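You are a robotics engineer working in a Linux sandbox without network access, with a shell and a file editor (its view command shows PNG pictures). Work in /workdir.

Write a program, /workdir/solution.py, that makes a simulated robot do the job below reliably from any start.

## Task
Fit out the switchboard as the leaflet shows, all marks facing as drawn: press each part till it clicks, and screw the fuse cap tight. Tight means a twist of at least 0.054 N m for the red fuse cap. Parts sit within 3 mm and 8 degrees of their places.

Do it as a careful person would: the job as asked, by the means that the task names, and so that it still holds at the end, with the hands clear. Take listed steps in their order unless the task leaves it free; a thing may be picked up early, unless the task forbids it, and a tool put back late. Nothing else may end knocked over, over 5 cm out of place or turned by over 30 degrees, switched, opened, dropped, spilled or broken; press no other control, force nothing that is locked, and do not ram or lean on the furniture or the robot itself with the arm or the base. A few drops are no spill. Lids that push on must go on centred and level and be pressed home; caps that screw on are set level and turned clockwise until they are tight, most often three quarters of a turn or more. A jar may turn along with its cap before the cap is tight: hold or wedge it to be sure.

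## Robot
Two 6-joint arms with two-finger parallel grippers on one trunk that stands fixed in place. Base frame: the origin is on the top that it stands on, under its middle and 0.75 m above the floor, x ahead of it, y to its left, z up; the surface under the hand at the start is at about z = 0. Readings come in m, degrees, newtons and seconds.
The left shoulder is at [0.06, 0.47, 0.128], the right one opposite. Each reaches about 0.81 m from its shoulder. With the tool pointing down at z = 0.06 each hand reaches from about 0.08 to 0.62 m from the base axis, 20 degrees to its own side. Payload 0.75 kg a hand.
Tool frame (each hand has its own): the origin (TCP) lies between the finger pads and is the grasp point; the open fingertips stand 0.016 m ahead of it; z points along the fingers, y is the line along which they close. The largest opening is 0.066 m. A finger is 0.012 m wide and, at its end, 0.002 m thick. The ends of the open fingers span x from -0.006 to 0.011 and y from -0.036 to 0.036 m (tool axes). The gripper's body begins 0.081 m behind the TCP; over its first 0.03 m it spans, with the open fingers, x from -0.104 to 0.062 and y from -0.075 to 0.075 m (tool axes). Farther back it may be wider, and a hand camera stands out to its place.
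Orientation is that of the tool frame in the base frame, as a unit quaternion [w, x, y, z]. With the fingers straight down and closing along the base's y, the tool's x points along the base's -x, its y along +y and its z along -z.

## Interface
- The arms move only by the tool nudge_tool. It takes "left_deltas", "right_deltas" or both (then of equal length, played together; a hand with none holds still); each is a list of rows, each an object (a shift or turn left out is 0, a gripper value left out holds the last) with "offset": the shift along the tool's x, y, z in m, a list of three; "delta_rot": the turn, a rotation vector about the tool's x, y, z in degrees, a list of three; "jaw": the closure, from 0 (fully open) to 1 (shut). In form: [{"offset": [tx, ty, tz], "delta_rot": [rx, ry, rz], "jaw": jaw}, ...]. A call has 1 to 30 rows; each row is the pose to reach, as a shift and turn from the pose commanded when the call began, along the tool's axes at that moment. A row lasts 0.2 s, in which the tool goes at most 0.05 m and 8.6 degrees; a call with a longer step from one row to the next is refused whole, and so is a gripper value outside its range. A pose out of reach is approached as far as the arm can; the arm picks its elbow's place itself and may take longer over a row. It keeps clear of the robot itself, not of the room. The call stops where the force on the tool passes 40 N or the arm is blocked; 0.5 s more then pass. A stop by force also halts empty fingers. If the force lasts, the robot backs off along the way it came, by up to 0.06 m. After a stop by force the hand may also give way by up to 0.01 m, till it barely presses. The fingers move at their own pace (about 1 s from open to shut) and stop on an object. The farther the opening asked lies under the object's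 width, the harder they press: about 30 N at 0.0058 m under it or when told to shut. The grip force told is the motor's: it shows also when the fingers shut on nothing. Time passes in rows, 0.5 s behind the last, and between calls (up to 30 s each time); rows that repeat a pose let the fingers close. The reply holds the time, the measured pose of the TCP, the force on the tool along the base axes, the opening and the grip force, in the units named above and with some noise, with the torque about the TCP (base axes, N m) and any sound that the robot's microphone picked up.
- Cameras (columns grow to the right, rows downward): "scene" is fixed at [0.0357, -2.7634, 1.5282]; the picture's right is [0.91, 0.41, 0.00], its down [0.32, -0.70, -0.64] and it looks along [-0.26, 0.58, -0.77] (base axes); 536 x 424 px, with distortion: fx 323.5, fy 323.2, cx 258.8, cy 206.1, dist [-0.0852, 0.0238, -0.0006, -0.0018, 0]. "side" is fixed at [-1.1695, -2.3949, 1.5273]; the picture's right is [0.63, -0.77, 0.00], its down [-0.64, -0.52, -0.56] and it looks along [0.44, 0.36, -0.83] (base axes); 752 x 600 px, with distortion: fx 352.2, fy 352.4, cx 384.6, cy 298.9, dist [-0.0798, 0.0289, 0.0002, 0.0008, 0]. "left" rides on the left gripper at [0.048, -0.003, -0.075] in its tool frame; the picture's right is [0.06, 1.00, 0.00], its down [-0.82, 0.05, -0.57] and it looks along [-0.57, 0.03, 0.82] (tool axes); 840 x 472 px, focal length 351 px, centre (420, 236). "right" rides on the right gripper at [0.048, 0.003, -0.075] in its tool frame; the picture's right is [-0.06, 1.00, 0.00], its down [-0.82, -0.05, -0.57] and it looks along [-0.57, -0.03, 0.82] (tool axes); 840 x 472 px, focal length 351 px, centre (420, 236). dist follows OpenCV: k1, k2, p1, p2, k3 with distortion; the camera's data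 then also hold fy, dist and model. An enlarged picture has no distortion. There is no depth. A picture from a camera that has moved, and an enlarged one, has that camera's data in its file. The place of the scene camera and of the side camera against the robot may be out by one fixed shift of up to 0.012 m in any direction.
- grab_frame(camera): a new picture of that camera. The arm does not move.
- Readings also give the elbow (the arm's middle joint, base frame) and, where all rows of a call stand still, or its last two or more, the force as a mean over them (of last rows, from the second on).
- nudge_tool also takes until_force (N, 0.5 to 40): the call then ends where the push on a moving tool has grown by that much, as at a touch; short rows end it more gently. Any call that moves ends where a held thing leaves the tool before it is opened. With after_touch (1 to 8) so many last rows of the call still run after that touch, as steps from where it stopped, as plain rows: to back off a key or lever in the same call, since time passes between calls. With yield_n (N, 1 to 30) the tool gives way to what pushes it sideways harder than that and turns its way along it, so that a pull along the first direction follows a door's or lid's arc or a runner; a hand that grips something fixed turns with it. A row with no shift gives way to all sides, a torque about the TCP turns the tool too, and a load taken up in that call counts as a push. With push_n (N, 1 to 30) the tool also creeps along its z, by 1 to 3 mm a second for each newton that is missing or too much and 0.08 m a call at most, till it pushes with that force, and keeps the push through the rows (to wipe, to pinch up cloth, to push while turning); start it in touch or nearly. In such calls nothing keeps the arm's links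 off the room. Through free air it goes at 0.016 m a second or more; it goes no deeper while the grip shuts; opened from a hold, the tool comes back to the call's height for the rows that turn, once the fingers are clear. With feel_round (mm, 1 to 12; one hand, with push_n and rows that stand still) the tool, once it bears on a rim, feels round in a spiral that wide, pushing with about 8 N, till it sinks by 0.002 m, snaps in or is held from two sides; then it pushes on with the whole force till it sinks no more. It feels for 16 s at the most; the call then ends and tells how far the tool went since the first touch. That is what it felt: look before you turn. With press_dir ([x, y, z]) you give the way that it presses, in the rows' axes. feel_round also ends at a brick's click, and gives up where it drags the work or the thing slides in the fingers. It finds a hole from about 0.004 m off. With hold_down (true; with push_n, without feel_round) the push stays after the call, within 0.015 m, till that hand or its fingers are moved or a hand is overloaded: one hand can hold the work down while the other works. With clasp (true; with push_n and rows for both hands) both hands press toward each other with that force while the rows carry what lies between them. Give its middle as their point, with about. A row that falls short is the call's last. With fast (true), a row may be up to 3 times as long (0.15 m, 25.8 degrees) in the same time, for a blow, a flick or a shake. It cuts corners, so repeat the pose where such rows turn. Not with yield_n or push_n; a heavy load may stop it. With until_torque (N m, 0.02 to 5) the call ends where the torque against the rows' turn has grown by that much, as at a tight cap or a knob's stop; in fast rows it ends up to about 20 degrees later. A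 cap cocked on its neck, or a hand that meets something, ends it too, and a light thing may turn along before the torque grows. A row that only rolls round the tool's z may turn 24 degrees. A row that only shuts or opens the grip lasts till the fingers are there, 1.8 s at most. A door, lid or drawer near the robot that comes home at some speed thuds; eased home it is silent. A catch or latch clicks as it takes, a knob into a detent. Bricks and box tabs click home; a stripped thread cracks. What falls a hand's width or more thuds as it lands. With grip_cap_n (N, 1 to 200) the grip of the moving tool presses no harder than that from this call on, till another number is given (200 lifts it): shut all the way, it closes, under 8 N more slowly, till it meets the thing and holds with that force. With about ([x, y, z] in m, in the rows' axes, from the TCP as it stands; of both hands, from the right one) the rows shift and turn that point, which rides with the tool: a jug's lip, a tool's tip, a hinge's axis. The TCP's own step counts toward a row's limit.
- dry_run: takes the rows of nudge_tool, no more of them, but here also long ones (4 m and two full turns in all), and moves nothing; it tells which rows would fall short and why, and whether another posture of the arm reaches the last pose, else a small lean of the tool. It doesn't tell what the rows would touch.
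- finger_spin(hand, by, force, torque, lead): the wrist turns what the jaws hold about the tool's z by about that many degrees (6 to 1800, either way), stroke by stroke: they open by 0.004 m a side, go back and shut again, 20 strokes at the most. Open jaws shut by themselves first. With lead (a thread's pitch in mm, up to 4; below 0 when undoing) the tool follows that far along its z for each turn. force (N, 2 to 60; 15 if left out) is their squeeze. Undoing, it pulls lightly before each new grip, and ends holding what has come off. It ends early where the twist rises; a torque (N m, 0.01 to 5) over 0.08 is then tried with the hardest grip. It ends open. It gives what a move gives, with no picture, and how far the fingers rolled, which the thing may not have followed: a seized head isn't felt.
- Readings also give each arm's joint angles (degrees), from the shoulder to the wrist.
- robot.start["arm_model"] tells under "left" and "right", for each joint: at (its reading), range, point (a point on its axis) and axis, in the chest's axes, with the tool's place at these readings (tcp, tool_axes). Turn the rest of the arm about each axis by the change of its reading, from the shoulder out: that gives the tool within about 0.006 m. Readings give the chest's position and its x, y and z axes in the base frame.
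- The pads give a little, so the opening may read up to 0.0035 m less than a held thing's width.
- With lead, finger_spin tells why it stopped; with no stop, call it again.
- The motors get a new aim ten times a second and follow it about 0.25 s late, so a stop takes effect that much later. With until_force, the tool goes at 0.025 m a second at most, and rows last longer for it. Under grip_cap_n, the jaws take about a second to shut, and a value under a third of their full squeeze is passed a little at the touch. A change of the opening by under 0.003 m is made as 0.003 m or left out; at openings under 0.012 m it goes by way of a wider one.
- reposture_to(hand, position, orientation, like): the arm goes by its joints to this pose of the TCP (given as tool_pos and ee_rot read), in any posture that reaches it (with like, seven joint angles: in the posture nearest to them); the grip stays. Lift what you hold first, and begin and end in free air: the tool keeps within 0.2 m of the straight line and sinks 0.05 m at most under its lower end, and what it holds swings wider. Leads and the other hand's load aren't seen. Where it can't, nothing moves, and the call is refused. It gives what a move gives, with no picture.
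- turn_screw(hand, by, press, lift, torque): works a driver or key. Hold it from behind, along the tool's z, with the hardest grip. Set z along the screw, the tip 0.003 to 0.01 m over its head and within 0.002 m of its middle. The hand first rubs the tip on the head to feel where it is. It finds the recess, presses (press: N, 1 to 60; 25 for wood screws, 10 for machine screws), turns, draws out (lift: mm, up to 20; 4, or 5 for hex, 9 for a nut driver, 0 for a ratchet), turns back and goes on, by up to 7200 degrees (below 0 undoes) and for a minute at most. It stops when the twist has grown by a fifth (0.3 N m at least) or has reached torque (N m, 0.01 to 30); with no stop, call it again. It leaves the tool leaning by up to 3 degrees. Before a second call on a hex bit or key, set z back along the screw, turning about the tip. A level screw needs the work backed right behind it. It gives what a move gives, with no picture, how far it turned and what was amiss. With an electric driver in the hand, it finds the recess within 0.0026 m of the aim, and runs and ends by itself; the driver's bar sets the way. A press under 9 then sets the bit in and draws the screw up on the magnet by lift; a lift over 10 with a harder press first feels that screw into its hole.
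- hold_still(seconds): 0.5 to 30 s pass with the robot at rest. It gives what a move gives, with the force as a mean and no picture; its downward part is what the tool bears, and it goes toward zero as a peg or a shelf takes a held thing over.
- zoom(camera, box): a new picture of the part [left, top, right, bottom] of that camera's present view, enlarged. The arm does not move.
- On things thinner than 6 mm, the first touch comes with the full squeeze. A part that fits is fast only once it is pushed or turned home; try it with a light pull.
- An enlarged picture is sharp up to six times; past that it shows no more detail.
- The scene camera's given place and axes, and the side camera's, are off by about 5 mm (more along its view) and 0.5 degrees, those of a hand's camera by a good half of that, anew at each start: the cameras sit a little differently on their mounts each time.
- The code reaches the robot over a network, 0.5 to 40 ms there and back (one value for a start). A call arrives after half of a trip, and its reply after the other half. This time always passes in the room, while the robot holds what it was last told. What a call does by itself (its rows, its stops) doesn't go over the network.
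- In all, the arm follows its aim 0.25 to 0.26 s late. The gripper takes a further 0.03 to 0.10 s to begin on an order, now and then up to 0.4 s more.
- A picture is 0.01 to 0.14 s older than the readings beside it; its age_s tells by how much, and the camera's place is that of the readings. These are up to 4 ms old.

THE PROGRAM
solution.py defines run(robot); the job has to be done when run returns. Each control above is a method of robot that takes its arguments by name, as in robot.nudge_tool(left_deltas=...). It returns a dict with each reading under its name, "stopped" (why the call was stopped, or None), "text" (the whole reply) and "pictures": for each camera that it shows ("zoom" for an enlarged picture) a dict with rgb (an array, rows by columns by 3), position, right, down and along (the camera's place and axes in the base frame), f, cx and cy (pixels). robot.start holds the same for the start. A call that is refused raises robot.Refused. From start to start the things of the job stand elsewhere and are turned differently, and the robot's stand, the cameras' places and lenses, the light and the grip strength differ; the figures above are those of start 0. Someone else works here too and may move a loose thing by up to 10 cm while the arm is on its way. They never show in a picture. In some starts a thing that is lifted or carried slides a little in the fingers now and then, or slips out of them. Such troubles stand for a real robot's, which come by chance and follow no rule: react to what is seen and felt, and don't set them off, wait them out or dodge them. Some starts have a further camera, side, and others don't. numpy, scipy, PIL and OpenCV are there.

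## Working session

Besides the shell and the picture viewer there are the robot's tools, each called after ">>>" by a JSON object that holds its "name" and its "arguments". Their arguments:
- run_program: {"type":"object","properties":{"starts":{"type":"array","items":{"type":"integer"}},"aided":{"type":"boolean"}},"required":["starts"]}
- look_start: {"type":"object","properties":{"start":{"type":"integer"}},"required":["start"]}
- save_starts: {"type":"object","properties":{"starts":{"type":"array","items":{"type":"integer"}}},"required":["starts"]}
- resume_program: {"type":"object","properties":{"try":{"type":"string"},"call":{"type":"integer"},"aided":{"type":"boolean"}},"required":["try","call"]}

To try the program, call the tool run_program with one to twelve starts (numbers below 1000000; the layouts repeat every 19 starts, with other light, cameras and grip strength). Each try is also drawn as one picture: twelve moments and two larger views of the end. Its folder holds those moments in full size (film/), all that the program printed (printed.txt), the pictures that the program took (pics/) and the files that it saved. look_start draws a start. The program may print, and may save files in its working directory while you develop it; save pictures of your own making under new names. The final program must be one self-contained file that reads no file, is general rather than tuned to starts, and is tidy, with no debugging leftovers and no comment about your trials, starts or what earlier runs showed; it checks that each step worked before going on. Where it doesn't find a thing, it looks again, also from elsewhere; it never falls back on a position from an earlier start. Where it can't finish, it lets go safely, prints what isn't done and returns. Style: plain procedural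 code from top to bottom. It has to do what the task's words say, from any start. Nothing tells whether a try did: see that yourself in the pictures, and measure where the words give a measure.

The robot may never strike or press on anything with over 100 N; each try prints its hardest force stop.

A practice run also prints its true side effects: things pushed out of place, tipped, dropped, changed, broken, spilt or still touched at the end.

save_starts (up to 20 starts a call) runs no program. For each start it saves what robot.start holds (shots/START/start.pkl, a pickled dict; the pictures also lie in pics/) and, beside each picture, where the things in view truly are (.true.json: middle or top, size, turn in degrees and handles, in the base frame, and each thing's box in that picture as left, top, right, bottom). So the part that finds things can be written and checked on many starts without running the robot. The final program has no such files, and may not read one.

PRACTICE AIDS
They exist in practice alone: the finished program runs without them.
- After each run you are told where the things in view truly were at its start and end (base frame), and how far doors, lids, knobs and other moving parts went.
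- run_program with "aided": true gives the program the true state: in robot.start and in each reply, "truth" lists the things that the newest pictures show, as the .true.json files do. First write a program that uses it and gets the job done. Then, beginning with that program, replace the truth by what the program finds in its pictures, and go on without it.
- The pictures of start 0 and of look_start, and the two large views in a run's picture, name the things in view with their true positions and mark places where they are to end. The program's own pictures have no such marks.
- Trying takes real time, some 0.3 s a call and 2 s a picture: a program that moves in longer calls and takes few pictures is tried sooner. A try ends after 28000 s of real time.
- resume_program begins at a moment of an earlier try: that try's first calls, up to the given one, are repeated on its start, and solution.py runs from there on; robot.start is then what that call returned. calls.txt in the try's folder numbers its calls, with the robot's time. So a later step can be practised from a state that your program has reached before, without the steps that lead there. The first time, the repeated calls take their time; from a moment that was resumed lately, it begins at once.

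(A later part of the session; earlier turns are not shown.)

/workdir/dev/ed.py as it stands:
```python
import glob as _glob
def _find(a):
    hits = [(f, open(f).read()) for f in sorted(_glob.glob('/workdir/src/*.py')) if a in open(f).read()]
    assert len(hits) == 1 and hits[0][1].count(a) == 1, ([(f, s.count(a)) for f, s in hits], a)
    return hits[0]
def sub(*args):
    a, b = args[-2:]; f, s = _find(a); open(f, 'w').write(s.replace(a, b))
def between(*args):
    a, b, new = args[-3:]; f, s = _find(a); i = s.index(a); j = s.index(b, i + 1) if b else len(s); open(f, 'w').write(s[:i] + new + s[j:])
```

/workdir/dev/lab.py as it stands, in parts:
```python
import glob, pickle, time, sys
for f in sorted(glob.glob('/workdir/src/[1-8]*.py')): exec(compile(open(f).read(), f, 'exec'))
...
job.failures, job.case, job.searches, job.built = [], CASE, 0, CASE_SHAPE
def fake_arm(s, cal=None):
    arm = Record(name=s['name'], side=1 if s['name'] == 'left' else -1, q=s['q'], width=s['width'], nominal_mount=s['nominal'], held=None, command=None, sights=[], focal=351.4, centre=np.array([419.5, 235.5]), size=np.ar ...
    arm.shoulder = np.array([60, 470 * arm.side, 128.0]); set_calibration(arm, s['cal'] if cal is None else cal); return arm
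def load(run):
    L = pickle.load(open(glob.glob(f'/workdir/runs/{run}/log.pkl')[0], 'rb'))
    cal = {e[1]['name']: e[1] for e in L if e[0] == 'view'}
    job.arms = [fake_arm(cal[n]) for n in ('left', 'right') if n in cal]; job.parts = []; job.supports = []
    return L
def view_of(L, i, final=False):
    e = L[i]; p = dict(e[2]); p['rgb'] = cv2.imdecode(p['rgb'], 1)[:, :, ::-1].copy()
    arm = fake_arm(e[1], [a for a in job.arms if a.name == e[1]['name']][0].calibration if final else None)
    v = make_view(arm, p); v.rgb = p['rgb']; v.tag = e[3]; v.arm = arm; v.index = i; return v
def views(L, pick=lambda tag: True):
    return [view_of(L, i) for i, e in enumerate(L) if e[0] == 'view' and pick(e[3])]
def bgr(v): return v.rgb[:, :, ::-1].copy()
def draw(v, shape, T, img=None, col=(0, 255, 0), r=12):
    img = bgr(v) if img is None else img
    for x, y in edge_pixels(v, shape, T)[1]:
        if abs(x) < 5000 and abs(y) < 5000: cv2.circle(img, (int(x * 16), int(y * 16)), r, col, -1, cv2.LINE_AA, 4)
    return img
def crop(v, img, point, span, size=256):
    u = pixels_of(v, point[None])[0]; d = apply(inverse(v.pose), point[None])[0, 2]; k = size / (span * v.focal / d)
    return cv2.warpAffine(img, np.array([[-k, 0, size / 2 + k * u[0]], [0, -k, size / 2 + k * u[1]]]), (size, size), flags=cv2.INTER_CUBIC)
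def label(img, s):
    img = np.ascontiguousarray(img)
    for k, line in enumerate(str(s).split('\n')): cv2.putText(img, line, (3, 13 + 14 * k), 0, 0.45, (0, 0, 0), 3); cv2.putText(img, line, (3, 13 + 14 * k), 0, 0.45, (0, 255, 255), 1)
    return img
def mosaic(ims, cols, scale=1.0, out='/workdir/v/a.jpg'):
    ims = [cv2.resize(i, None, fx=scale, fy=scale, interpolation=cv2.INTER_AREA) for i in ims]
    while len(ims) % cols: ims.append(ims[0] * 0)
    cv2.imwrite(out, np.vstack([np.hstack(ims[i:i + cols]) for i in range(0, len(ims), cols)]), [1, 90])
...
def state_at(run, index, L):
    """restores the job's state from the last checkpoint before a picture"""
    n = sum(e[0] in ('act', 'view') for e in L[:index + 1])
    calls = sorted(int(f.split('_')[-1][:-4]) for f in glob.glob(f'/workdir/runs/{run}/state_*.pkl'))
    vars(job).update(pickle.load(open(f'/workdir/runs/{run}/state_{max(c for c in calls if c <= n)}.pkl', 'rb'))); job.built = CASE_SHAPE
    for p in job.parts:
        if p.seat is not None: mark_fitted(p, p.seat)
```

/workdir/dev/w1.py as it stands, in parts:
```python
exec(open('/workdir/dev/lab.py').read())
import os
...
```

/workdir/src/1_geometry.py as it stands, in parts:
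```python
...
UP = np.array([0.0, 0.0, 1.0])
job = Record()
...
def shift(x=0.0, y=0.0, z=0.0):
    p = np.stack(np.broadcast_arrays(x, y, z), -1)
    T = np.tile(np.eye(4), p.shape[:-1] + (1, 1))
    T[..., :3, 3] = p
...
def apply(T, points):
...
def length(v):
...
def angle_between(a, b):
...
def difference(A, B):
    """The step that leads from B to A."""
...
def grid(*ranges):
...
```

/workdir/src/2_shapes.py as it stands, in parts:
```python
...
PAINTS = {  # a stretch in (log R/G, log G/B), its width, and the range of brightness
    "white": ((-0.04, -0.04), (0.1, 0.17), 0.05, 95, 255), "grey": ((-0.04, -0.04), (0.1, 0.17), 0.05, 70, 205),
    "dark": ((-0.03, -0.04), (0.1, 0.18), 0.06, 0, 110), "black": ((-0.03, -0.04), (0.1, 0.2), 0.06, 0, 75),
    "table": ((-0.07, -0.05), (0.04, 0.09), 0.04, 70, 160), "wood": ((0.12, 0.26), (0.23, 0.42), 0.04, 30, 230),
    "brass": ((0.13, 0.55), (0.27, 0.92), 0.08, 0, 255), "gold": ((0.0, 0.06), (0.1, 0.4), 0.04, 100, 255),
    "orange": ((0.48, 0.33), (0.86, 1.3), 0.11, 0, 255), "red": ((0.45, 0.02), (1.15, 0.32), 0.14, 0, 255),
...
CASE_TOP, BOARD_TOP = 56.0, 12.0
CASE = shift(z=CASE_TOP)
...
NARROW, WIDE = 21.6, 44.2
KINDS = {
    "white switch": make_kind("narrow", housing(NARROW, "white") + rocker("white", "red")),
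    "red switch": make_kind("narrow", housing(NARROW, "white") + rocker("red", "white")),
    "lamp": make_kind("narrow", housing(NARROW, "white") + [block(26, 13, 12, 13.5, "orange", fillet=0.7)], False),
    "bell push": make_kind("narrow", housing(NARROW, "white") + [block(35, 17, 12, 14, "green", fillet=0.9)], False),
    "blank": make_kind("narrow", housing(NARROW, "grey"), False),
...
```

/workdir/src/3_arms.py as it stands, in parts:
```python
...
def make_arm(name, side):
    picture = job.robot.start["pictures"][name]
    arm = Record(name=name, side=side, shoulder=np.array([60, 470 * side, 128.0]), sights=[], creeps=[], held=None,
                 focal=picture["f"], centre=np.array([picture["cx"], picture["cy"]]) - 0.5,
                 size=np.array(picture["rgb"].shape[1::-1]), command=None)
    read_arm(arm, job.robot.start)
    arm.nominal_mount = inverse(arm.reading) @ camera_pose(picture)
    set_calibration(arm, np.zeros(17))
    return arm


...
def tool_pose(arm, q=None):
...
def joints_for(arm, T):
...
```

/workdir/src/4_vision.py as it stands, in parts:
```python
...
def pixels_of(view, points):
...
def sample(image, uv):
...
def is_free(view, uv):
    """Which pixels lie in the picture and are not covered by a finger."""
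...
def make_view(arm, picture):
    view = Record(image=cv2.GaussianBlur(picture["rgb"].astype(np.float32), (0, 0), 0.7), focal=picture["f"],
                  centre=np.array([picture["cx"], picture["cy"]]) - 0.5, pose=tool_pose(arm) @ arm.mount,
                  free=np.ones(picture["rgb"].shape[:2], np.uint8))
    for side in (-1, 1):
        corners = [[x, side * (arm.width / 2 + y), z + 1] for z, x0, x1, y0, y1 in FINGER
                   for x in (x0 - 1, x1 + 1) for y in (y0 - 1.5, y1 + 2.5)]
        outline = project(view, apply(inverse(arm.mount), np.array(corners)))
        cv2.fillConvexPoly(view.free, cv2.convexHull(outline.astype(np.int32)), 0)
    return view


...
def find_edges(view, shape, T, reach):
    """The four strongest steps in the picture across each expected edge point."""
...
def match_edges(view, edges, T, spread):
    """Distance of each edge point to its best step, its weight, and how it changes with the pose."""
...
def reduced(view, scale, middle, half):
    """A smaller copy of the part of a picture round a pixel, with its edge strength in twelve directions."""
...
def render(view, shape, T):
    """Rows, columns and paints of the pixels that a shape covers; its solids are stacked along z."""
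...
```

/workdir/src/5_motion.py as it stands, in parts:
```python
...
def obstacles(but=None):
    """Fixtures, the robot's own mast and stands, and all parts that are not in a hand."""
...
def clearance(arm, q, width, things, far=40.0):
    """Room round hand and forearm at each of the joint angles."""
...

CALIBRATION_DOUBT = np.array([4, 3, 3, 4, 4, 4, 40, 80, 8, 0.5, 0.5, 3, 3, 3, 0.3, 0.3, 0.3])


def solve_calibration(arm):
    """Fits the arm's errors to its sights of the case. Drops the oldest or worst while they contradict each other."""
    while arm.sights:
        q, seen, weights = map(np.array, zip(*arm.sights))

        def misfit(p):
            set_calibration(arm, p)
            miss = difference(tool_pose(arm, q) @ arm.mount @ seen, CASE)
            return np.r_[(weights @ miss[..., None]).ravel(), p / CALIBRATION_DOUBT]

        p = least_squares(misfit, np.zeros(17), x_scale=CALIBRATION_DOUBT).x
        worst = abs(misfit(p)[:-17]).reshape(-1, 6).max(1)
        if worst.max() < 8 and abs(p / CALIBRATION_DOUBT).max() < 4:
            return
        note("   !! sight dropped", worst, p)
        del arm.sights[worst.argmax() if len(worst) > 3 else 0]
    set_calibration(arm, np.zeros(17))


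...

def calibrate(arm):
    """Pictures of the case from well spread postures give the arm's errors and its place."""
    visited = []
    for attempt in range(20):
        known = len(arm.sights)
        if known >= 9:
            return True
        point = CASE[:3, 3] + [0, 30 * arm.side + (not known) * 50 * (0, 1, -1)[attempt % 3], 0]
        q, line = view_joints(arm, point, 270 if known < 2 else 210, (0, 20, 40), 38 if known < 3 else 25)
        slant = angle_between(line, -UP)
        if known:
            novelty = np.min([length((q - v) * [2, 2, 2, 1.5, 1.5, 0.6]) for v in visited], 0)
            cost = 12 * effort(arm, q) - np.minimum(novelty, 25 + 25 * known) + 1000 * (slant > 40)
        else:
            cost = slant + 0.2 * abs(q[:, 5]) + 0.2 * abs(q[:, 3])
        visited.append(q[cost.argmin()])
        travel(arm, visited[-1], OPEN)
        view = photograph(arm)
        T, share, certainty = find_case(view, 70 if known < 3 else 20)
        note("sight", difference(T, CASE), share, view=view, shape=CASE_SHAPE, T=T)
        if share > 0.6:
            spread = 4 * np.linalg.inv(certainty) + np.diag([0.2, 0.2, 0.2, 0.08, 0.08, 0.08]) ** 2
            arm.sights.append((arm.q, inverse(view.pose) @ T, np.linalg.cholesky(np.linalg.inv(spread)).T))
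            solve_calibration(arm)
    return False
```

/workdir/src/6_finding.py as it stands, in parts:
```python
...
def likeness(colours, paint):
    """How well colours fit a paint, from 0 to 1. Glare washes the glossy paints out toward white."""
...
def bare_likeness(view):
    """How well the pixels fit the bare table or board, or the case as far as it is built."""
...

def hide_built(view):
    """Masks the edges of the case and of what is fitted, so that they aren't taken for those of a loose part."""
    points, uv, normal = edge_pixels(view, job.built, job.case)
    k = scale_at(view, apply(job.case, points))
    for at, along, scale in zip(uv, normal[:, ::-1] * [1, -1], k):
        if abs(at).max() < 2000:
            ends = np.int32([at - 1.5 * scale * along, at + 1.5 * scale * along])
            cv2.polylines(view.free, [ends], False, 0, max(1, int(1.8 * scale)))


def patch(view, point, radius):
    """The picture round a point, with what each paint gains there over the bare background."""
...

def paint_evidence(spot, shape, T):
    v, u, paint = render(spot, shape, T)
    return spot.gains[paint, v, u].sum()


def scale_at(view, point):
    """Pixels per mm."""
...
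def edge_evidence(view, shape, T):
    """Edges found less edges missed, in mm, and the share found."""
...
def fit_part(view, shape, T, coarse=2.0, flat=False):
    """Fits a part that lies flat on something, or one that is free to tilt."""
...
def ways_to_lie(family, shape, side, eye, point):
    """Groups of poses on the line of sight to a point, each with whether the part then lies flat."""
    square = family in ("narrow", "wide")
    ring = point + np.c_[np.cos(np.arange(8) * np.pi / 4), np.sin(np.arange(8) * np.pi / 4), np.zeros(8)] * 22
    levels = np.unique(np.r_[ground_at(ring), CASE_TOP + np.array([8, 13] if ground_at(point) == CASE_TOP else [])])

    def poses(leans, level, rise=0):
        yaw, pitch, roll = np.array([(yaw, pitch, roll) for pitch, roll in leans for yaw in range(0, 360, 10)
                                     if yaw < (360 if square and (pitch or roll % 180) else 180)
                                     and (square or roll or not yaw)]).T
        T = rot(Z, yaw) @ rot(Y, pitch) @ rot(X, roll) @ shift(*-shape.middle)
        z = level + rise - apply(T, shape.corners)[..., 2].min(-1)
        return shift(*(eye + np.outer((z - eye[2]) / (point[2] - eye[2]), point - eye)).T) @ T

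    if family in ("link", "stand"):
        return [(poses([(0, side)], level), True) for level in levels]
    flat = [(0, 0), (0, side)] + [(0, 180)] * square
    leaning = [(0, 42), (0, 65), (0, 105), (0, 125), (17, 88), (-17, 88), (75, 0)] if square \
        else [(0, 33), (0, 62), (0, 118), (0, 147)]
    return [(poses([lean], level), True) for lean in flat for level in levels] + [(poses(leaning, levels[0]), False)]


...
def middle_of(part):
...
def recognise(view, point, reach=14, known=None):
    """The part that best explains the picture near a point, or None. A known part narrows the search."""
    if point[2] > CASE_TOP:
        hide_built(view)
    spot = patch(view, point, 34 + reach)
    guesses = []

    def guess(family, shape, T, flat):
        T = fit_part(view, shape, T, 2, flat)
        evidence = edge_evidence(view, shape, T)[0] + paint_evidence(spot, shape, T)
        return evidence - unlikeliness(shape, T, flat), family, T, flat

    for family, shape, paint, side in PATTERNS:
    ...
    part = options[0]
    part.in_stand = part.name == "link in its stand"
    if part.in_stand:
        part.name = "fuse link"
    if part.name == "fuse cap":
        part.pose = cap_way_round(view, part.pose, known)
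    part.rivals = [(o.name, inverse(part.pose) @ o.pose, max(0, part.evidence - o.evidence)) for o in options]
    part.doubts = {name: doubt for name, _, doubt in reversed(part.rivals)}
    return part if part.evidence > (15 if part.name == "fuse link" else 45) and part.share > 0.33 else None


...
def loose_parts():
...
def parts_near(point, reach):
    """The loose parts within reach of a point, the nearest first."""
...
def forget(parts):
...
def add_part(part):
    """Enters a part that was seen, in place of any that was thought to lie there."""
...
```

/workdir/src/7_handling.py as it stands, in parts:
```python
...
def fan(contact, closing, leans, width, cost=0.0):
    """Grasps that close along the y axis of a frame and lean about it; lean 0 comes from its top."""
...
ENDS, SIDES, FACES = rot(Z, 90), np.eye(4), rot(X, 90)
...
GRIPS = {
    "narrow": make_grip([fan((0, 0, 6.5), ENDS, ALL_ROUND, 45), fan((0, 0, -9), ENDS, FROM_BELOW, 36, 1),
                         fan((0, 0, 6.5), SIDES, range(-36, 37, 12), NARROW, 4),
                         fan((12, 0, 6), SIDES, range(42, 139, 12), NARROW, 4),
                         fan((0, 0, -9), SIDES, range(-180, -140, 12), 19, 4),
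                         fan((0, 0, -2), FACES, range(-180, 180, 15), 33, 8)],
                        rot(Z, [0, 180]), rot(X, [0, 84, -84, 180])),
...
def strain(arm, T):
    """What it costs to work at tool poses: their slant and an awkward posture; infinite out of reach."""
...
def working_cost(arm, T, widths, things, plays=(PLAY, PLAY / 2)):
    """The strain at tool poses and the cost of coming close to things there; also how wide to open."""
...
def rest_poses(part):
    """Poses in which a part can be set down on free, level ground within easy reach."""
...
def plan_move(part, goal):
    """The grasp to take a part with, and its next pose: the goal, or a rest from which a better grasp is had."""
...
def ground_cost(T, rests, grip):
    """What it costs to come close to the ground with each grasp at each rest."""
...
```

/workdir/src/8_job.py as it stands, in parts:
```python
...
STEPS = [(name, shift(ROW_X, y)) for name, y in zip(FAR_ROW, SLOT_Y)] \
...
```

```bash
cd /workdir; cat > /tmp/e.py <<'E'
exec(open('dev/ed.py').read())
sub('''size=np.array(picture["rgb"].shape[1::-1]), command=None)''','''size=np.array(picture["rgb"].shape[1::-1]), balance=np.ones(3), command=None)''')
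sub('''    view = Record(image=cv2.GaussianBlur(picture["rgb"].astype(np.float32), (0, 0), 0.7), focal=picture["f"],
                  centre=np.array([picture["cx"], picture["cy"]]) - 0.5, pose=tool_pose(arm) @ arm.mount,
                  free=np.ones(picture["rgb"].shape[:2], np.uint8))
''','''    image = np.float32(np.minimum(picture["rgb"] * arm.balance, 255 * arm.balance.min()))
    view = Record(image=cv2.GaussianBlur(image, (0, 0), 0.7), free=np.ones(image.shape[:2], np.uint8),
                  focal=picture["f"], centre=np.array([picture["cx"], picture["cy"]]) - 0.5,
                  pose=tool_pose(arm) @ arm.mount)
''')
sub('''def calibrate(arm):
    """Pictures of the case from well spread postures give the arm's errors and its place."""
    visited = []
    for attempt in range(20):
        known = len(arm.sights)
        if known >= 9:
            return True
''','''def calibrate(arm):
    """Pictures of the case from well spread postures give the arm's errors, its place and its camera's colour cast."""
    visited, greys = [], []
    for attempt in range(24):
        known = len(arm.sights)
        if known >= 9:
            gains = CASE_GREY / np.median(greys, 0)
            arm.balance = gains / gains.mean()
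            return True
''')
sub('''            solve_calibration(arm)
    return False''','''            solve_calibration(arm)
            uv = pixels_of(view, apply(T, CASE_STRIP))
            greys += list(sample(view.image, uv)[is_free(view, uv)])
    return False''')
sub('''0.3, 0.3, 0.3])

''','''0.3, 0.3, 0.3])
CASE_GREY = np.array([146, 150, 154])
CASE_STRIP = np.transpose(grid(np.arange(-14.0, 15, 4), np.arange(-95.0, 96, 5), [0]))

''')
E
python3 /tmp/e.py
python3 - <<'E'
s=open('/workdir/dev/lab.py').read()
s=s.replace("held=None, command=None,","held=None, command=None, balance=BAL.get(s['name'], np.ones(3)),")
s=s.replace("def fake_arm(","BAL = {}\ndef fake_arm(")
s=s.replace("job.parts = []; job.supports = []\n    return L","""job.parts = []; job.supports = []
    BAL.clear(); bal = {}
    for a in job.arms:
        G = []
        for i in [i for i, e in enumerate(L[:120]) if e[0] == 'view' and e[1]['name'] == a.name][:9]:
            v = view_of(L, i, True); uv = pixels_of(v, apply(CASE, CASE_STRIP)); G += list(sample(v.image, uv)[is_free(v, uv)])
        g = CASE_GREY / np.median(G, 0); bal[a.name] = g / g.mean()
    if not os.environ.get('NOBAL'): BAL.update(bal)
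    return L""").replace("import glob,","import os, glob,")
open('/workdir/dev/lab.py','w').write(s)
E
cat dev/r15.sh; cat > dev/w2.py <<'E'
exec(open('/workdir/dev/lab.py').read())
run=sys.argv[1]; L=load(run); D={e[1]:e for e in L if e[0]=='drawn'}
src=open('/workdir/src/6_finding.py').read()
ims=[]
for a in sys.argv[2:]:
    i=int(a); state_at(run,i,L); v=view_of(L,i)
    half=np.array([420,236.]); pt=np.array([float(x) for x in D[i][2].split('[')[1].split(']')[0].split()])
    known=None
    if 'review' in D[i][2]:
        near=parts_near(pt,20); known=near[0] if near else None
    p=recognise(v,pt,14,known)
    print(i,D[i][2][:50],'->',p and (p.name,middle_of(p),round(p.share,2),round(p.evidence),{k:round(d) for k,d in p.doubts.items()}))
    ims.append(label(crop(v,draw(v,KINDS[p.name].shape,p.pose) if p else bgr(v),pt,90,300),f'{i} {p and p.name}'))
mosaic(ims,min(5,len(ims)))
E
python3 dev/w2.py 023_start113 738 741 750 753 756 765 768 771 783 786
```

```text
export OMP_NUM_THREADS=1 OPENBLAS_NUM_THREADS=1; (python3 dev/t15.py $1 & python3 dev/t15.py $2; wait); python3 -c "
import cv2,numpy as np
cv2.imwrite('v/a.jpg',np.vstack([cv2.imread(f'v/b{i}.jpg') for i in ($1,$2)]))"
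738 review nothing [-169.3 -115.4   15.6] -> ('blank', array([-167.96, -117.27,   14.79]), np.float64(0.69), 101, {'charging port': 390, 'red switch': 365, 'bell push': 348, 'lamp': 221, 'fuse holder': 218, 'white switch': 43, 'blank': 0})
741 review nothing [-169.3 -115.4   15.6] -> ('blank', array([-168.53, -117.15,   15.18]), np.float64(0.74), 81, {'charging port': 370, 'red switch': 363, 'bell push': 350, 'fuse holder': 224, 'lamp': 222, 'white switch': 40, 'blank': 0})
750 found blank [-168.3 -117.1   14.8] t0 d16.6 0.80 e -> ('blank', array([-168.31, -117.06,   14.82]), np.float64(0.79), 179, {'red switch': 362, 'bell push': 287, 'fuse holder': 272, 'charging port': 271, 'lamp': 233, 'white switch': 28, 'blank': 0})
753 review nothing [-168.3 -117.1   14.8] -> ('blank', array([-167.93, -117.31,   15.  ]), np.float64(0.68), 86, {'charging port': 422, 'red switch': 374, 'bell push': 362, 'lamp': 227, 'fuse holder': 203, 'white switch': 42, 'blank': 0})
756 review nothing [-168.3 -117.1   14.8] -> None
765 found blank [-168.8 -116.8   14.8] t0 d11.2 0.76 e -> ('blank', array([-168.83, -116.83,   14.77]), np.float64(0.76), 125, {'charging port': 363, 'red switch': 358, 'bell push': 348, 'fuse holder': 231, 'lamp': 222, 'white switch': 41, 'blank': 0})
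768 review nothing [-168.8 -116.8   14.8] -> ('blank', array([-168.14, -117.34,   14.95]), np.float64(0.65), 75, {'charging port': 431, 'red switch': 372, 'bell push': 365, 'lamp': 226, 'fuse holder': 151, 'white switch': 42, 'blank': 0})
771 review nothing [-168.8 -116.8   14.8] -> None
783 review nothing [-168.8 -116.6   14.8] -> ('blank', array([-167.88, -116.98,   15.05]), np.float64(0.66), 78, {'charging port': 429, 'red switch': 371, 'bell push': 363, 'lamp': 226, 'fuse holder': 174, 'white switch': 43, 'blank': 0})
786 review nothing [-168.8 -116.6   14.8] -> None
```

```bash
cd /workdir; cat > dev/w3.py <<'E'
exec(open('/workdir/dev/lab.py').read())
run='023_start113'; L=load(run); state_at(run,738,L)
p=recognise(view_of(L,738),np.array([-168,-117,15.]),14)
sh=KINDS['blank'].shape
for i in (741,756,771,786):
    v=view_of(L,i); spot=patch(v,middle_of(p),46); T=fit_part(v,sh,p.pose,2,True)
    print(i,edge_evidence(v,sh,T),paint_evidence(spot,sh,T),difference(T,p.pose))
    vv,u,pa=render(spot,sh,T); c=spot.image[vv,u]; print('   chroma',np.median(-np.diff(np.log(c+8)),0),np.percentile(c.mean(1),[10,50,90]),'grey',likeness(c,'grey').mean(),'table',likeness(c,'table').mean())
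E
python3 dev/w3.py; cat dev/t15.py; cat dev/neg.py
```

```text
741 (np.float64(70.25707689753906), np.float64(0.6495376960076568)) -7.15054 [-0.45 -0.04  0.16  0.2   0.16 -0.08]
   chroma [-0.04 -0.02] [137.89 154.12 191.72] grey 0.9618217545418444 table 0.9212086110290241
756 (np.float64(63.28055756740797), np.float64(0.7793981633894543)) -18.559994 [-0.64 -0.42  0.08 -0.03 -0.    0.02]
   chroma [-0.05 -0.02] [114.01 132.15 169.81] grey 0.933025925272649 table 0.9719198892865688
771 (np.float64(50.87908356418854), np.float64(0.6854476027590041)) -20.931404 [-0.52  0.25  0.08  0.   -0.   -0.08]
   chroma [-0.05 -0.03] [115.49 131.97 158.75] grey 0.9222821767272669 table 0.9793139924443713
786 (np.float64(56.76039473119093), np.float64(0.7300029903878101)) -21.023598 [-0.56  0.12  0.09 -0.01 -0.01 -0.04]
   chroma [-0.06 -0.03] [117.7  133.95 160.84] grey 0.9184966325684936 table 0.9762772396206824
exec(open('/workdir/dev/lab.py').read())
NAME={'white switch':'white switch','red switch':'red switch','orange pilot lamp':'lamp','green bell push':'bell push','grey blank':'blank','blue charging port':'charging port','black fuse holder':'fuse holder','three-pin outlet':'outlet','fan regulator':'regulator','blue regulator knob':'knob','red fuse cap':'fuse cap'}
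which=int(sys.argv[1]);ims=[];st=[];t=time.process_time()
for run in DATA:
    L=load(run);by={}
    for i,e in enumerate(L):
        if e[0]=='view' and isinstance(e[3],tuple): by.setdefault((e[3][1][0],tuple(e[3][1][1])),[]).append(i)
    for (n,p),idx in by.items():
        if n not in NAME or len(idx)!=3: continue
        v=view_of(L,idx[which]);p=np.array(p);r=recognise(v,point_at(v,pixels_of(v,p[None])[0],20)+np.random.default_rng(idx[0]).normal(0,3,3)*[1,1,0])
        tilt=angle_between(r.pose[:3,2],UP);tt=v.tag[1][3];d=length(middle_of(r)-p);m=(sorted(r.doubts.values())+[999])[1]
        ok=r.doubts.get(NAME[n],99)<15 and abs(tilt-tt)<7 and d<4.5;st.append((ok,r.evidence,r.share,m))
        if not ok: ims.append(label(crop(v,draw(v,KINDS[r.name].shape,r.pose,r=6 if which==0 else 14),p,80,200),f'{run[9:]} {v.index} {NAME[n]} {tt}\n{r.name} {tilt:.0f} d{d:.0f}\ne{r.evidence:.0f} s{r.share:.2f} m{m:.0f}'))
st=np.array(st);print(which,len(st),st[:,0].sum(),(time.process_time()-t)/len(st),np.percentile(st[st[:,0]>0,1:],[0,3,10,50],axis=0).T.round(2).tolist())
mosaic(ims[:32],8,out=f'v/b{which}.jpg')
# negatives: recognise on the case where no loose part lies
exec(open('dev/lab.py').read())
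ims = []
for run, idx in (('022_start105', None), ('022_start100', None), ('022_start102', [5, 8])):
    L = load(run)
    for i in idx or [e[1] for e in L if e[0] == 'drawn' and e[2] == 'final']:
        if idx: i = [k for k, e in enumerate(L) if e[0] == 'view'][i]; job.built, job.case = CASE_SHAPE, CASE
        else:
            state_at(run, i, L)
            if run.endswith('100'): mark_fitted(choose('knob'), STEPS[-1][1])
        for name in ('white switch', 'outlet', 'fuse cap', 'knob') if not run.endswith('100') else ('white switch', 'fuse link'):
            for x, y in ((32, 64), (-32, 32), (32, -64)):
                v = view_of(L, i, bool(idx)); point = np.array([x, y, 72.0])
                if not is_free(v, pixels_of(v, point[None])[0]): continue
                known = Record(name=name, pose=shift(39, 11.3, 58), flat=False, rivals=[], doubts={name: 0})
                t = time.time(); p = recognise(v, point, 18, known)
                print(run, i, name, point, '%.1fs' % (time.time() - t), p and (p.name, middle_of(p), round(p.evidence), round(p.share, 2), convincing(p, 0)), flush=True)
        im = bgr(v); im[v.free == 0] //= 3; ims.append(im[::-1, ::-1])
mosaic(ims, 3, 0.6)
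```

```bash
cd /workdir; cat > /tmp/e.py <<'E'
exec(open('dev/ed.py').read())
sub('''    return part if part.evidence > (15 if part.name == "fuse link" else 45) and part.share > 0.33 else None''',
'''    least = 15 if part.name == "fuse link" or part.share > 0.6 else 45
    return part if part.evidence > least and part.share > 0.33 else None''')
E
python3 /tmp/e.py
awk '$1>=741 && $1<=845' runs/023_start119/notes.txt | cut -c1-120 | grep -v "clue nothing"; grep -E "on case" runs/023_start119/notes.txt | cut -c1-110 | head -50
```

```text
741 1410 checkpoint ==== white switch rss 309
741 1410 plan red switch left 45.00 59.00 False
743 1413 review red switch [  42.  -221.3   22.8] t84 d1.0 0.72 e333 [251] #915
743 1413 plan blank right 45.00 59.00 False
746 1426 review blank [-124.1 -338.4   22.3] t85 d0.1 0.70 e297 [93] #919
746 1426 plan lamp right 45.00 59.00 False
748 1432 review lamp [  -2.2 -433.    21.6] t85 d0.7 0.78 e362 [155] #922
748 1432 plan bell push left 45.00 59.00 False
751 1443 review bell push [ -53.1 -268.2   22.9] t84 d1.1 0.74 e125 [124] #926
751 1443    !! searching bench for white switch
787 1516 found white switch [104.6  23.1  33.1] t74 d3.1 0.72 e395 [23] #963
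789 1522 clue blank [133.8 -14.5  27.9] t38 d22.9 0.35 e233 [42] #966
793 1535 plan white switch NONE
793 1535 plan regulator left 45 59.00 False
795 1542 review regulator [145.7  51.9  31.4] t0 d1.2 0.79 e617 [277] #975
798 1548 at grasp [-0.5 -0.5  0. ] [ 0.8 -0.1 -0.7]
799 1550 gripped 43.30 31.20
802 1556 in hand [ 0.9  0.2  0.2 -0.   0.5 -0. ] 0.76 1.54 #983
804 1559 set down [0.7 0.6 0.7] [-1.2  5.5 -0.6] 43.30
806 1562 plan white switch NONE
806 1562 plan outlet left 45 59.00 False
808 1568 review outlet [129.2 -30.1  26.7] t0 d0.5 0.84 e716 [229] #990
813 1575 at grasp [0.1 0.7 0.9] [-2.7  2.7 -0.1]
814 1577 gripped 43.90 30.80
817 1583 in hand [ 0.7  0.4 -0.1  0.1 -0.4 -0.1] 0.81 1.59 #1000
820 1587 set down [-0.6 -0.   0.9] [-0.6  1.6 -1.6] 43.90
822 1590 plan white switch NONE
822 1590 search near [104.6  23.1  33.1]
830 1606 found white switch [104.4  22.1  32. ] t73 d3.6 0.63 e257 [71] #1014
830 1606 plan white switch NONE
830 1606 search near [104.4  22.1  32. ]
838 1623 found blank [104.3  22.9  32.4] t73 d2.9 0.69 e333 [1] #1023
842 1639 plan blank NONE
842 1639 search near [104.3  22.9  32.4]
255 520 on case nothing [32. 32. 72.] #288
257 524 on case nothing [64. 32. 72.] #291
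259 530 on case nothing [32. 64. 72.] #294
261 534 on case nothing [32.  0. 72.] #297
263 539 on case nothing [64. 64. 72.] #300
265 545 on case nothing [ 0. 32. 72.] #303
267 548 on case nothing [64.  0. 72.] #306
269 554 on case white switch [40.6 33.9 55.4] t5 d50.6 0.39 e99 [55] #309
271 557 on case nothing [ 0.  0. 72.] #312
273 560 on case nothing [32. 96. 72.] #315
275 567 on case nothing [ 32. -32.  72.] #318
277 570 on case nothing [64. 96. 72.] #321
279 576 on case nothing [ 64. -32.  72.] #324
281 579 on case nothing [-32.  32.  72.] #327
283 583 on case nothing [ 0. 96. 72.] #330
285 586 on case nothing [  0. -32.  72.] #333
287 589 on case nothing [-32.  64.  72.] #336
289 592 on case nothing [-32.   0.  72.] #339
291 596 on case nothing [-32.  96.  72.] #342
293 600 on case nothing [-32. -32.  72.] #345
295 602 on case nothing [ 32. -64.  72.] #348
297 605 on case nothing [ 64. -64.  72.] #351
299 609 on case nothing [-64.  32.  72.] #354
301 613 on case nothing [  0. -64.  72.] #357
303 616 on case nothing [-64.  64.  72.] #360
305 620 on case nothing [-64.   0.  72.] #363
307 624 on case nothing [-64.  96.  72.] #366
309 629 on case nothing [-32. -64.  72.] #369
311 632 on case nothing [-64. -32.  72.] #372
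313 635 on case nothing [ 32. -96.  72.] #375
315 638 on case nothing [ 64. -96.  72.] #378
317 641 on case nothing [  0. -96.  72.] #381
319 644 on case nothing [-64. -64.  72.] #384
321 646 on case nothing [-32. -96.  72.] #387
323 649 on case nothing [-64. -96.  72.] #390
```

```bash
cd /workdir; for s in 114 115 117 118; do echo == $s; grep -E "INJECT|on case [a-m,o-z]" runs/023_start$s/notes.txt | cut -c1-110 | head -14; done; python3 dev/show.py 023_start119 288 291 309 963 1014 1023 966 303
```

```text
== 114
169 347    !! INJECT drop low white switch [37.8 79.4 79.2]
223 490 on case white switch [35.2 76.6 85.7] t0 d13.0 0.34 e95 [165] #265
225 495 on case white switch [33.  80.1 72.7] t0 d15.9 0.36 e109 [169] #268
229 508 on case white switch [38.8 79.5 56. ] t2 d30.1 0.39 e132 [165] #274
243 543 on case white switch [39.  79.4 56.7] t5 d72.9 0.55 e51 [133] #295
717 1307    !! INJECT drop low white switch [38.8 33.  79.5]
750 1382 on case white switch [42.3 32.7 72.6] t0 d10.3 0.42 e107 [135] #944
754 1395 on case white switch [39.7 31.8 55.1] t5 d33.1 0.42 e116 [153] #950
756 1400 on case white switch [39.8 35.8 56. ] t10 d36.7 0.44 e105 [147] #953
758 1404 on case white switch [40.  32.7 54.8] t4 d40.0 0.45 e107 [126] #956
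761 1417 on case white switch [37.5 30.9 54.8] t3 d42.4 0.35 e76 [105] #960
763 1424 on case white switch [37.7 33.5 55.2] t3 d42.6 0.34 e54 [104] #963
767 1435 on case white switch [39.7 34.4 56.6] t3 d52.5 0.33 e82 [117] #969
769 1438 on case white switch [ 47.  112.7  73.1] t0 d22.5 0.37 e133 [155] #972
== 115
373 756    !! INJECT drop low white switch [ 39.4 -10.5  74.8]
383 774 on case white switch [ 43.9 -10.1  72.4] t0 d15.6 0.44 e86 [89] #426
387 784 on case white switch [ 44.9 -10.   72.6] t0 d21.6 0.40 e47 [75] #432
391 797 on case white switch [40.1 -9.7 55.9] t4 d41.2 0.52 e86 [88] #438
395 807 on case white switch [ 40.  -11.1  58.3] t2 d45.2 0.42 e69 [51] #444
401 820 on case white switch [ 36.2 -10.7  53.2] t8 d60.1 0.36 e46 [51] #453
1174 2354    !! INJECT drop high regulator [ 39.  -70.2  99.1]
1190 2383 on case regulator [ 40.2 -68.   63.4] t17 d36.9 0.54 e194 [280] #1411
1194 2390 on case regulator [ 41.  -68.   61.5] t7 d41.2 0.39 e118 [172] #1417
1200 2400 on case regulator [ 40.5 -66.8  61.4] t3 d53.4 0.39 e111 [175] #1426
1202 2404 on case regulator [ 40.3 -68.4  66. ] t23 d68.9 0.66 e114 [294] #1429
== 117
1038 2267    !! INJECT drop high white switch [ 38.3 -31.9  99.1]
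1048 2284 on case white switch [ 35.9 -35.7  72.4] t0 d5.4 0.47 e112 [76] #1372
1050 2291 on case white switch [ 48.8 -33.8  85.4] t0 d15.3 0.39 e81 [41] #1375
1052 2298 on case white switch [ 40.1 -33.8  58.8] t3 d31.3 0.44 e92 [70] #1378
1054 2303 on case white switch [ 42.7 -34.4  55.3] t11 d36.1 0.38 e108 [74] #1381
1056 2310 on case white switch [ 38.9 -34.   59. ] t6 d39.1 0.44 e85 [60] #1384
1060 2322 on case white switch [ 38.  -34.6  56.6] t1 d43.3 0.44 e87 [44] #1390
1062 2330 on case white switch [ 40.2 -33.5  54.5] t5 d50.4 0.51 e104 [55] #1393
1529 3417    !! INJECT drop way fuse holder [-46.4  10.5 113.2]
== 118
294 609    !! INJECT drop way white switch [ 17.6  53.3 113.2]
464 956    !! INJECT drop high white switch [38.9 -9.2 90.1]
474 972 on case white switch [ 36.8 -27.9  66.7] t84 d28.3 0.63 e165 [135] #547
```

View /workdir/v/a.jpg

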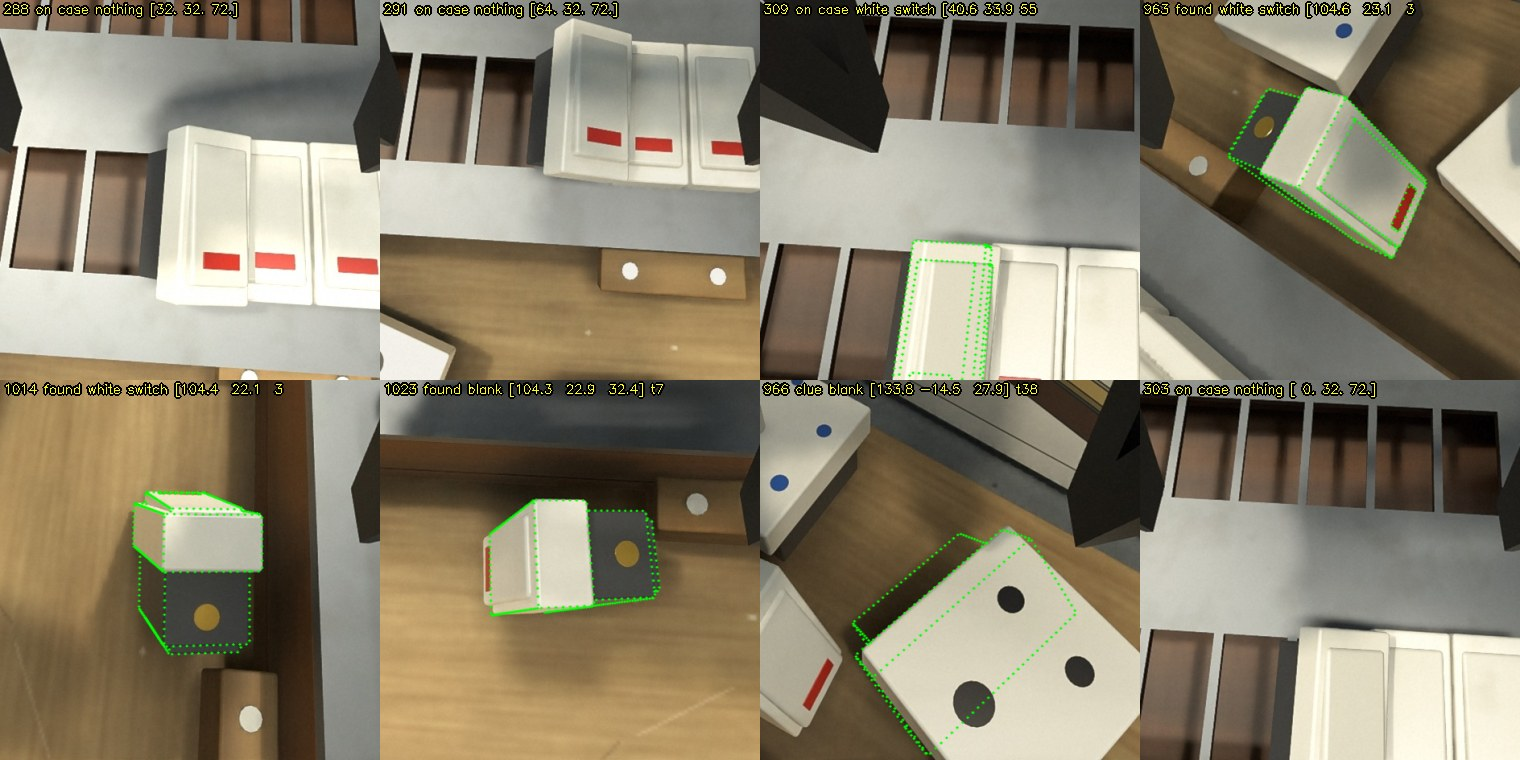

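```bash
cd /workdir; cat > dev/p1.py <<'E'
exec(open('/workdir/dev/lab.py').read())
run='023_start119'; L=load(run); state_at(run,1014,L)
v=view_of(L,1014); part=recognise(v,np.array([104,22,30.]),14); add_part(part)
forget([p for p in loose_parts() if p.name in('outlet','regulator')])
print(part.name,part.pose, job.arms[0].base[:3,3])
grip,things=GRIPS['narrow'],obstacles(but=part); grasps=grip.turns[:,None]@grip.poses
for arm in job.arms:
    T=part.pose@grasps; s=strain(arm,T); c,o=working_cost(arm,T,grip.widths,things)
    for t,g in zip(*np.nonzero(np.isfinite(s))):
        q=joints_for(arm,T[t,g]@shift(z=[0,-15,-45]))
        rooms=[clearance(arm,q,grip.widths[g]+7,[b],4).min() for b in things]; k=np.argmin(rooms)
        if rooms[k]>-8: print(arm.name,t,g,grip.widths[g],grip.leans[g],'strain %.1f cost %.1f room %.1f'%(s[t,g],c[t,g],rooms[k]),things[k].middle,things[k].half)
print(plan_move(part,job.case@STEPS[5][1]))
E
python3 dev/p1.py
```

```text
white switch [[  0.03   0.99   0.11 104.5 ]
 [ -0.29   0.11  -0.95  20.86]
 [ -0.96   0.     0.29  32.36]
 [  0.     0.     0.     1.  ]] [-335.89 -110.18   -1.41]
left 0 107 33.0 120 strain 2.0 cost 6.0 room 1.0 [ 0. 70. 14.] [94. 25. 14.]
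left 0 108 33.0 105 strain 1.2 cost 14.7 room 0.0 [ 0. 70. 14.] [94. 25. 14.]
left 0 109 33.0 90 strain 0.9 cost inf room -3.0 [ 0.  0. 28.] [ 80. 118.  28.]
left 1 91 21.6 54 strain 1.1 cost 6.6 room 2.0 [ 0.  0. 28.] [ 80. 118.  28.]
left 1 92 21.6 66 strain 0.5 cost 6.0 room 2.0 [ 0.  0. 28.] [ 80. 118.  28.]
left 1 93 21.6 78 strain 0.4 cost 9.4 room 1.0 [ 0.  0. 28.] [ 80. 118.  28.]
left 1 94 21.6 90 strain 0.6 cost 19.1 room 0.0 [ 0.  0. 28.] [ 80. 118.  28.]
left 1 95 21.6 102 strain 1.2 cost inf room -3.0 [ 0.  0. 28.] [ 80. 118.  28.]
left 1 96 21.6 114 strain 2.3 cost inf room -5.0 [39.95 78.94 62.  ] [22.5 10.8  6. ]
left 1 119 33.0 60 strain 2.0 cost 6.0 room 1.0 [ 0. 70. 14.] [94. 25. 14.]
left 1 120 33.0 75 strain 1.2 cost 14.7 room 0.0 [ 0. 70. 14.] [94. 25. 14.]
left 1 121 33.0 90 strain 0.9 cost inf room -3.0 [ 0.  0. 28.] [ 80. 118.  28.]
right 1 88 21.6 24 strain 8.7 cost inf room -7.0 [ 0.  0. 28.] [ 80. 118.  28.]
None
```

```bash
cd /workdir; cat > /tmp/e.py <<'E'
exec(open('dev/ed.py').read())
sub('''                         fan((12, 0, 6), SIDES, range(42, 139, 12), NARROW, 4),
''','''                         fan((12, 0, 6), SIDES, range(42, 139, 12), NARROW, 4),
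                         fan((-12, 0, 6), SIDES, range(-138, -41, 12), NARROW, 4),
''')
E
python3 /tmp/e.py; cat >> dev/p1.py <<'E'
rests=rest_poses(part); at=rests[:,None]@grip.poses
gc=ground_cost(at,rests,grip); st=np.array([strain(a,at) for a in job.arms])
for g in range(len(grip.poses)):
    if grip.widths[g]==NARROW and 40<grip.leans[g]<70 or grip.leans[g]>110 and grip.widths[g]==NARROW: print(g,grip.leans[g],gc[:4,g],st[:,:,g].reshape(2,-1,4).min(1))
E
python3 dev/p1.py | tail -48 | cut -c1-200
```

```text
       [  1.  ,   0.02,  -0.04,  97.7 ],
       [ -0.04,   0.03,  -1.  , 115.7 ],
       [  0.  ,   0.  ,   0.  ,   1.  ]]), q=array([-49.97,  25.23,  76.06,  -0.21,  76.04,  39.1 ]), width=52.900000000000006, force=array([ 0.7, -1.4, -0.3]), moment=array([ 0.03, -0.03,  0.02]), jo
       [  1.  ,   0.05,   0.03,  -3.25],
       [ -0.  ,  -0.58,   0.82, -76.02],
       [  0.  ,   0.  ,   0.  ,   1.  ]]), calibration=array([  0.09,  -0.23,  -0.44,   0.05,   0.53,   0.76,  -1.89, -75.18,  -1.41,   0.12,   0.4 ,   1.48,   2.38,  -1.32,   0.  ,   0.07,  -0.01]), 
       [   0.  ,    1.  ,   -0.  , -110.18],
       [  -0.01,    0.  ,    1.  ,   -1.41],
       [   0.  ,    0.  ,    0.  ,    1.  ]]), mount=array([[  0.06,  -0.82,  -0.57,  47.72],
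       [  1.  ,   0.05,   0.03,  -0.87],
       [ -0.  ,  -0.58,   0.82, -77.34],
       [  0.  ,   0.  ,   0.  ,   1.  ]]), grip=43.9, in_hand=array([[ 0.  ,  1.  ,  0.  ,  3.1 ],
       [ 1.  , -0.  , -0.01,  0.24],
       [-0.01,  0.  , -1.  , 17.71],
       [ 0.  ,  0.  ,  0.  ,  1.  ]])), grasp=array([[ -0.59,   0.  ,   0.81, -19.94],
       [  0.  ,   1.  ,   0.  ,   0.  ],
       [ -0.81,   0.  ,  -0.59,  15.48],
       [  0.  ,   0.  ,   0.  ,   1.  ]]), width=np.float64(21.6), opening=np.float64(28.6), origin=array([[  0.03,   0.99,   0.11, 104.5 ],
       [ -0.29,   0.11,  -0.95,  20.86],
       [ -0.96,   0.  ,   0.29,  32.36],
       [  0.  ,   0.  ,   0.  ,   1.  ]]), final=np.False_, target=array([[   0.94,    0.34,    0.  , -215.  ],
       [  -0.34,    0.94,    0.  ,   35.  ],
       [   0.  ,    0.  ,    1.  ,   18.  ],
       [   0.  ,    0.  ,    0.  ,    1.  ]]))
90 42 [ 0. inf inf inf] [[1.96  inf  inf  inf]
 [1.96  inf  inf  inf]]
91 54 [inf inf inf inf] [[4.68  inf  inf  inf]
 [4.73  inf  inf  inf]]
92 66 [inf inf inf inf] [[inf inf inf inf]
 [inf inf inf inf]]
96 114 [inf inf inf inf] [[inf inf inf inf]
 [inf inf inf inf]]
97 126 [ inf  inf  inf 0.07] [[ inf  inf  inf 5.22]
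 [ inf  inf  inf 5.19]]
98 138 [ inf  inf  inf 0.05] [[ inf  inf  inf 2.24]
 [ inf  inf  inf 2.11]]
99 138 [ inf  inf  inf 0.01] [[ inf  inf  inf 1.96]
 [ inf  inf  inf 1.96]]
100 126 [inf inf inf inf] [[ inf  inf  inf 4.68]
 [ inf  inf  inf 4.73]]
101 114 [inf inf inf inf] [[inf inf inf inf]
 [inf inf inf inf]]
105 66 [2.63  inf  inf  inf] [[inf inf inf inf]
 [inf inf inf inf]]
106 54 [ 0. inf inf inf] [[5.21  inf  inf  inf]
 [5.17  inf  inf  inf]]
107 42 [ 0. inf inf inf] [[2.22  inf  inf  inf]
 [2.1   inf  inf  inf]]
```

```bash
cd /workdir; cat > /tmp/e.py <<'E'
exec(open('dev/ed.py').read())
between('def hide_built(view):', 'def paint_evidence(', '''def built_edges(view, spot):
    """Where the case and what is fitted show their own edges, which a loose part on top would hide."""
    spread = max(1.2, 0.8 * scale_at(view, job.case[:3, 3]))
    edges, shown = find_edges(view, job.built, job.case, 2 * spread), np.zeros(spot.free.shape, np.float32)
    if edges:
        uv = pixels_of(spot, apply(job.case, edges.points))
        weight, inside = match_edges(view, edges, job.case, spread)[1], is_free(spot, uv)
        np.add.at(shown, tuple(uv[inside].round().astype(int).T[::-1]), 4 * np.maximum(weight[inside] - 0.3, 0))
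    return cv2.GaussianBlur(shown, (0, 0), 1.5)


def patch(view, point, radius):
    """The picture round a point, with what each paint gains there over the bare background."""
    k = scale_at(view, point)
    spot = reduced(view, 1.3 / k, pixels_of(view, point[None])[0], np.full(2, radius * k))
    bare = np.log(bare_likeness(spot) + 0.12)
    spot.gains = np.float32([(np.log(likeness(spot.image, paint) + 0.02) - bare) * spot.free / 17 for paint in PAINTS])
    spot.gains -= built_edges(view, spot)
    return spot


''')
sub('''    if point[2] > CASE_TOP:
        hide_built(view)
''','')
sub('''    return [(poses([lean], level), True) for lean in flat for level in levels] + [(poses(leaning, levels[0]), False)]
''','''    sunk = [CASE_TOP - depth for depth in (1, 8, 14) if levels[-1] > CASE_TOP]
    return [(poses([lean], level), True) for lean in flat for level in levels] + [(poses(leaning, levels[0]), False)] \\
        + [(poses([(0, 0), (0, 14), (14, 0)][:2 + square], level), False) for level in sunk]
''')
E
python3 /tmp/e.py; cat > dev/d1.py <<'E'
exec(open('/workdir/dev/lab.py').read())
from multiprocessing import Pool
def one(s):
    run=f'023_start{s}'; L=load(run); D={e[1]:e for e in L if e[0]=='drawn'}
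    lines=open(f'/workdir/runs/{run}/notes.txt').read().split('\n'); ims=[]; n=99; out=[]
    for l in lines:
        if 'INJECT drop' in l:
            name=' '.join(l.split('[')[0].split()[6:]); n=0; drop=np.array([float(x) for x in l.split('[')[1].split(']')[0].split()])
        if 'on case' in l and '#' in l and n<N:
            i=int(l.split('#')[1]); state_at(run,i,L); v=view_of(L,i)
            pts=np.transpose(grid(np.arange(-64.0, 65, 32), np.arange(-96.0, 97, 32), [CASE_TOP + 16]))
            pt=pts[length(pixels_of(v,pts)-np.array([420,236])).argmin()]; n+=1
            known=Record(name=name,pose=shift(*drop[:2],58),flat=False,rivals=[],doubts={name:0})
            t=time.time(); p=recognise(v,pt,18,known)
            txt=f'{s} {i} {name}\n'+(f'{p.name} z{p.pose[2,3]:.0f} t{angle_between(p.pose[:3,2],UP):.0f}\ns{p.share:.2f} e{p.evidence:.0f}' if p else 'None')+f' {time.time()-t:.0f}s'
            ims.append(label(crop(v,draw(v,KINDS[p.name].shape,p.pose,r=20) if p else bgr(v),pt,105,190),txt))
    return ims
N=int(sys.argv[1])
with Pool(2) as P: mosaic(sum(P.map(one,range(113,120)),[]),8)
E
OMP_NUM_THREADS=1 timeout 570 python3 dev/d1.py 3
```

```text
(no output)
```

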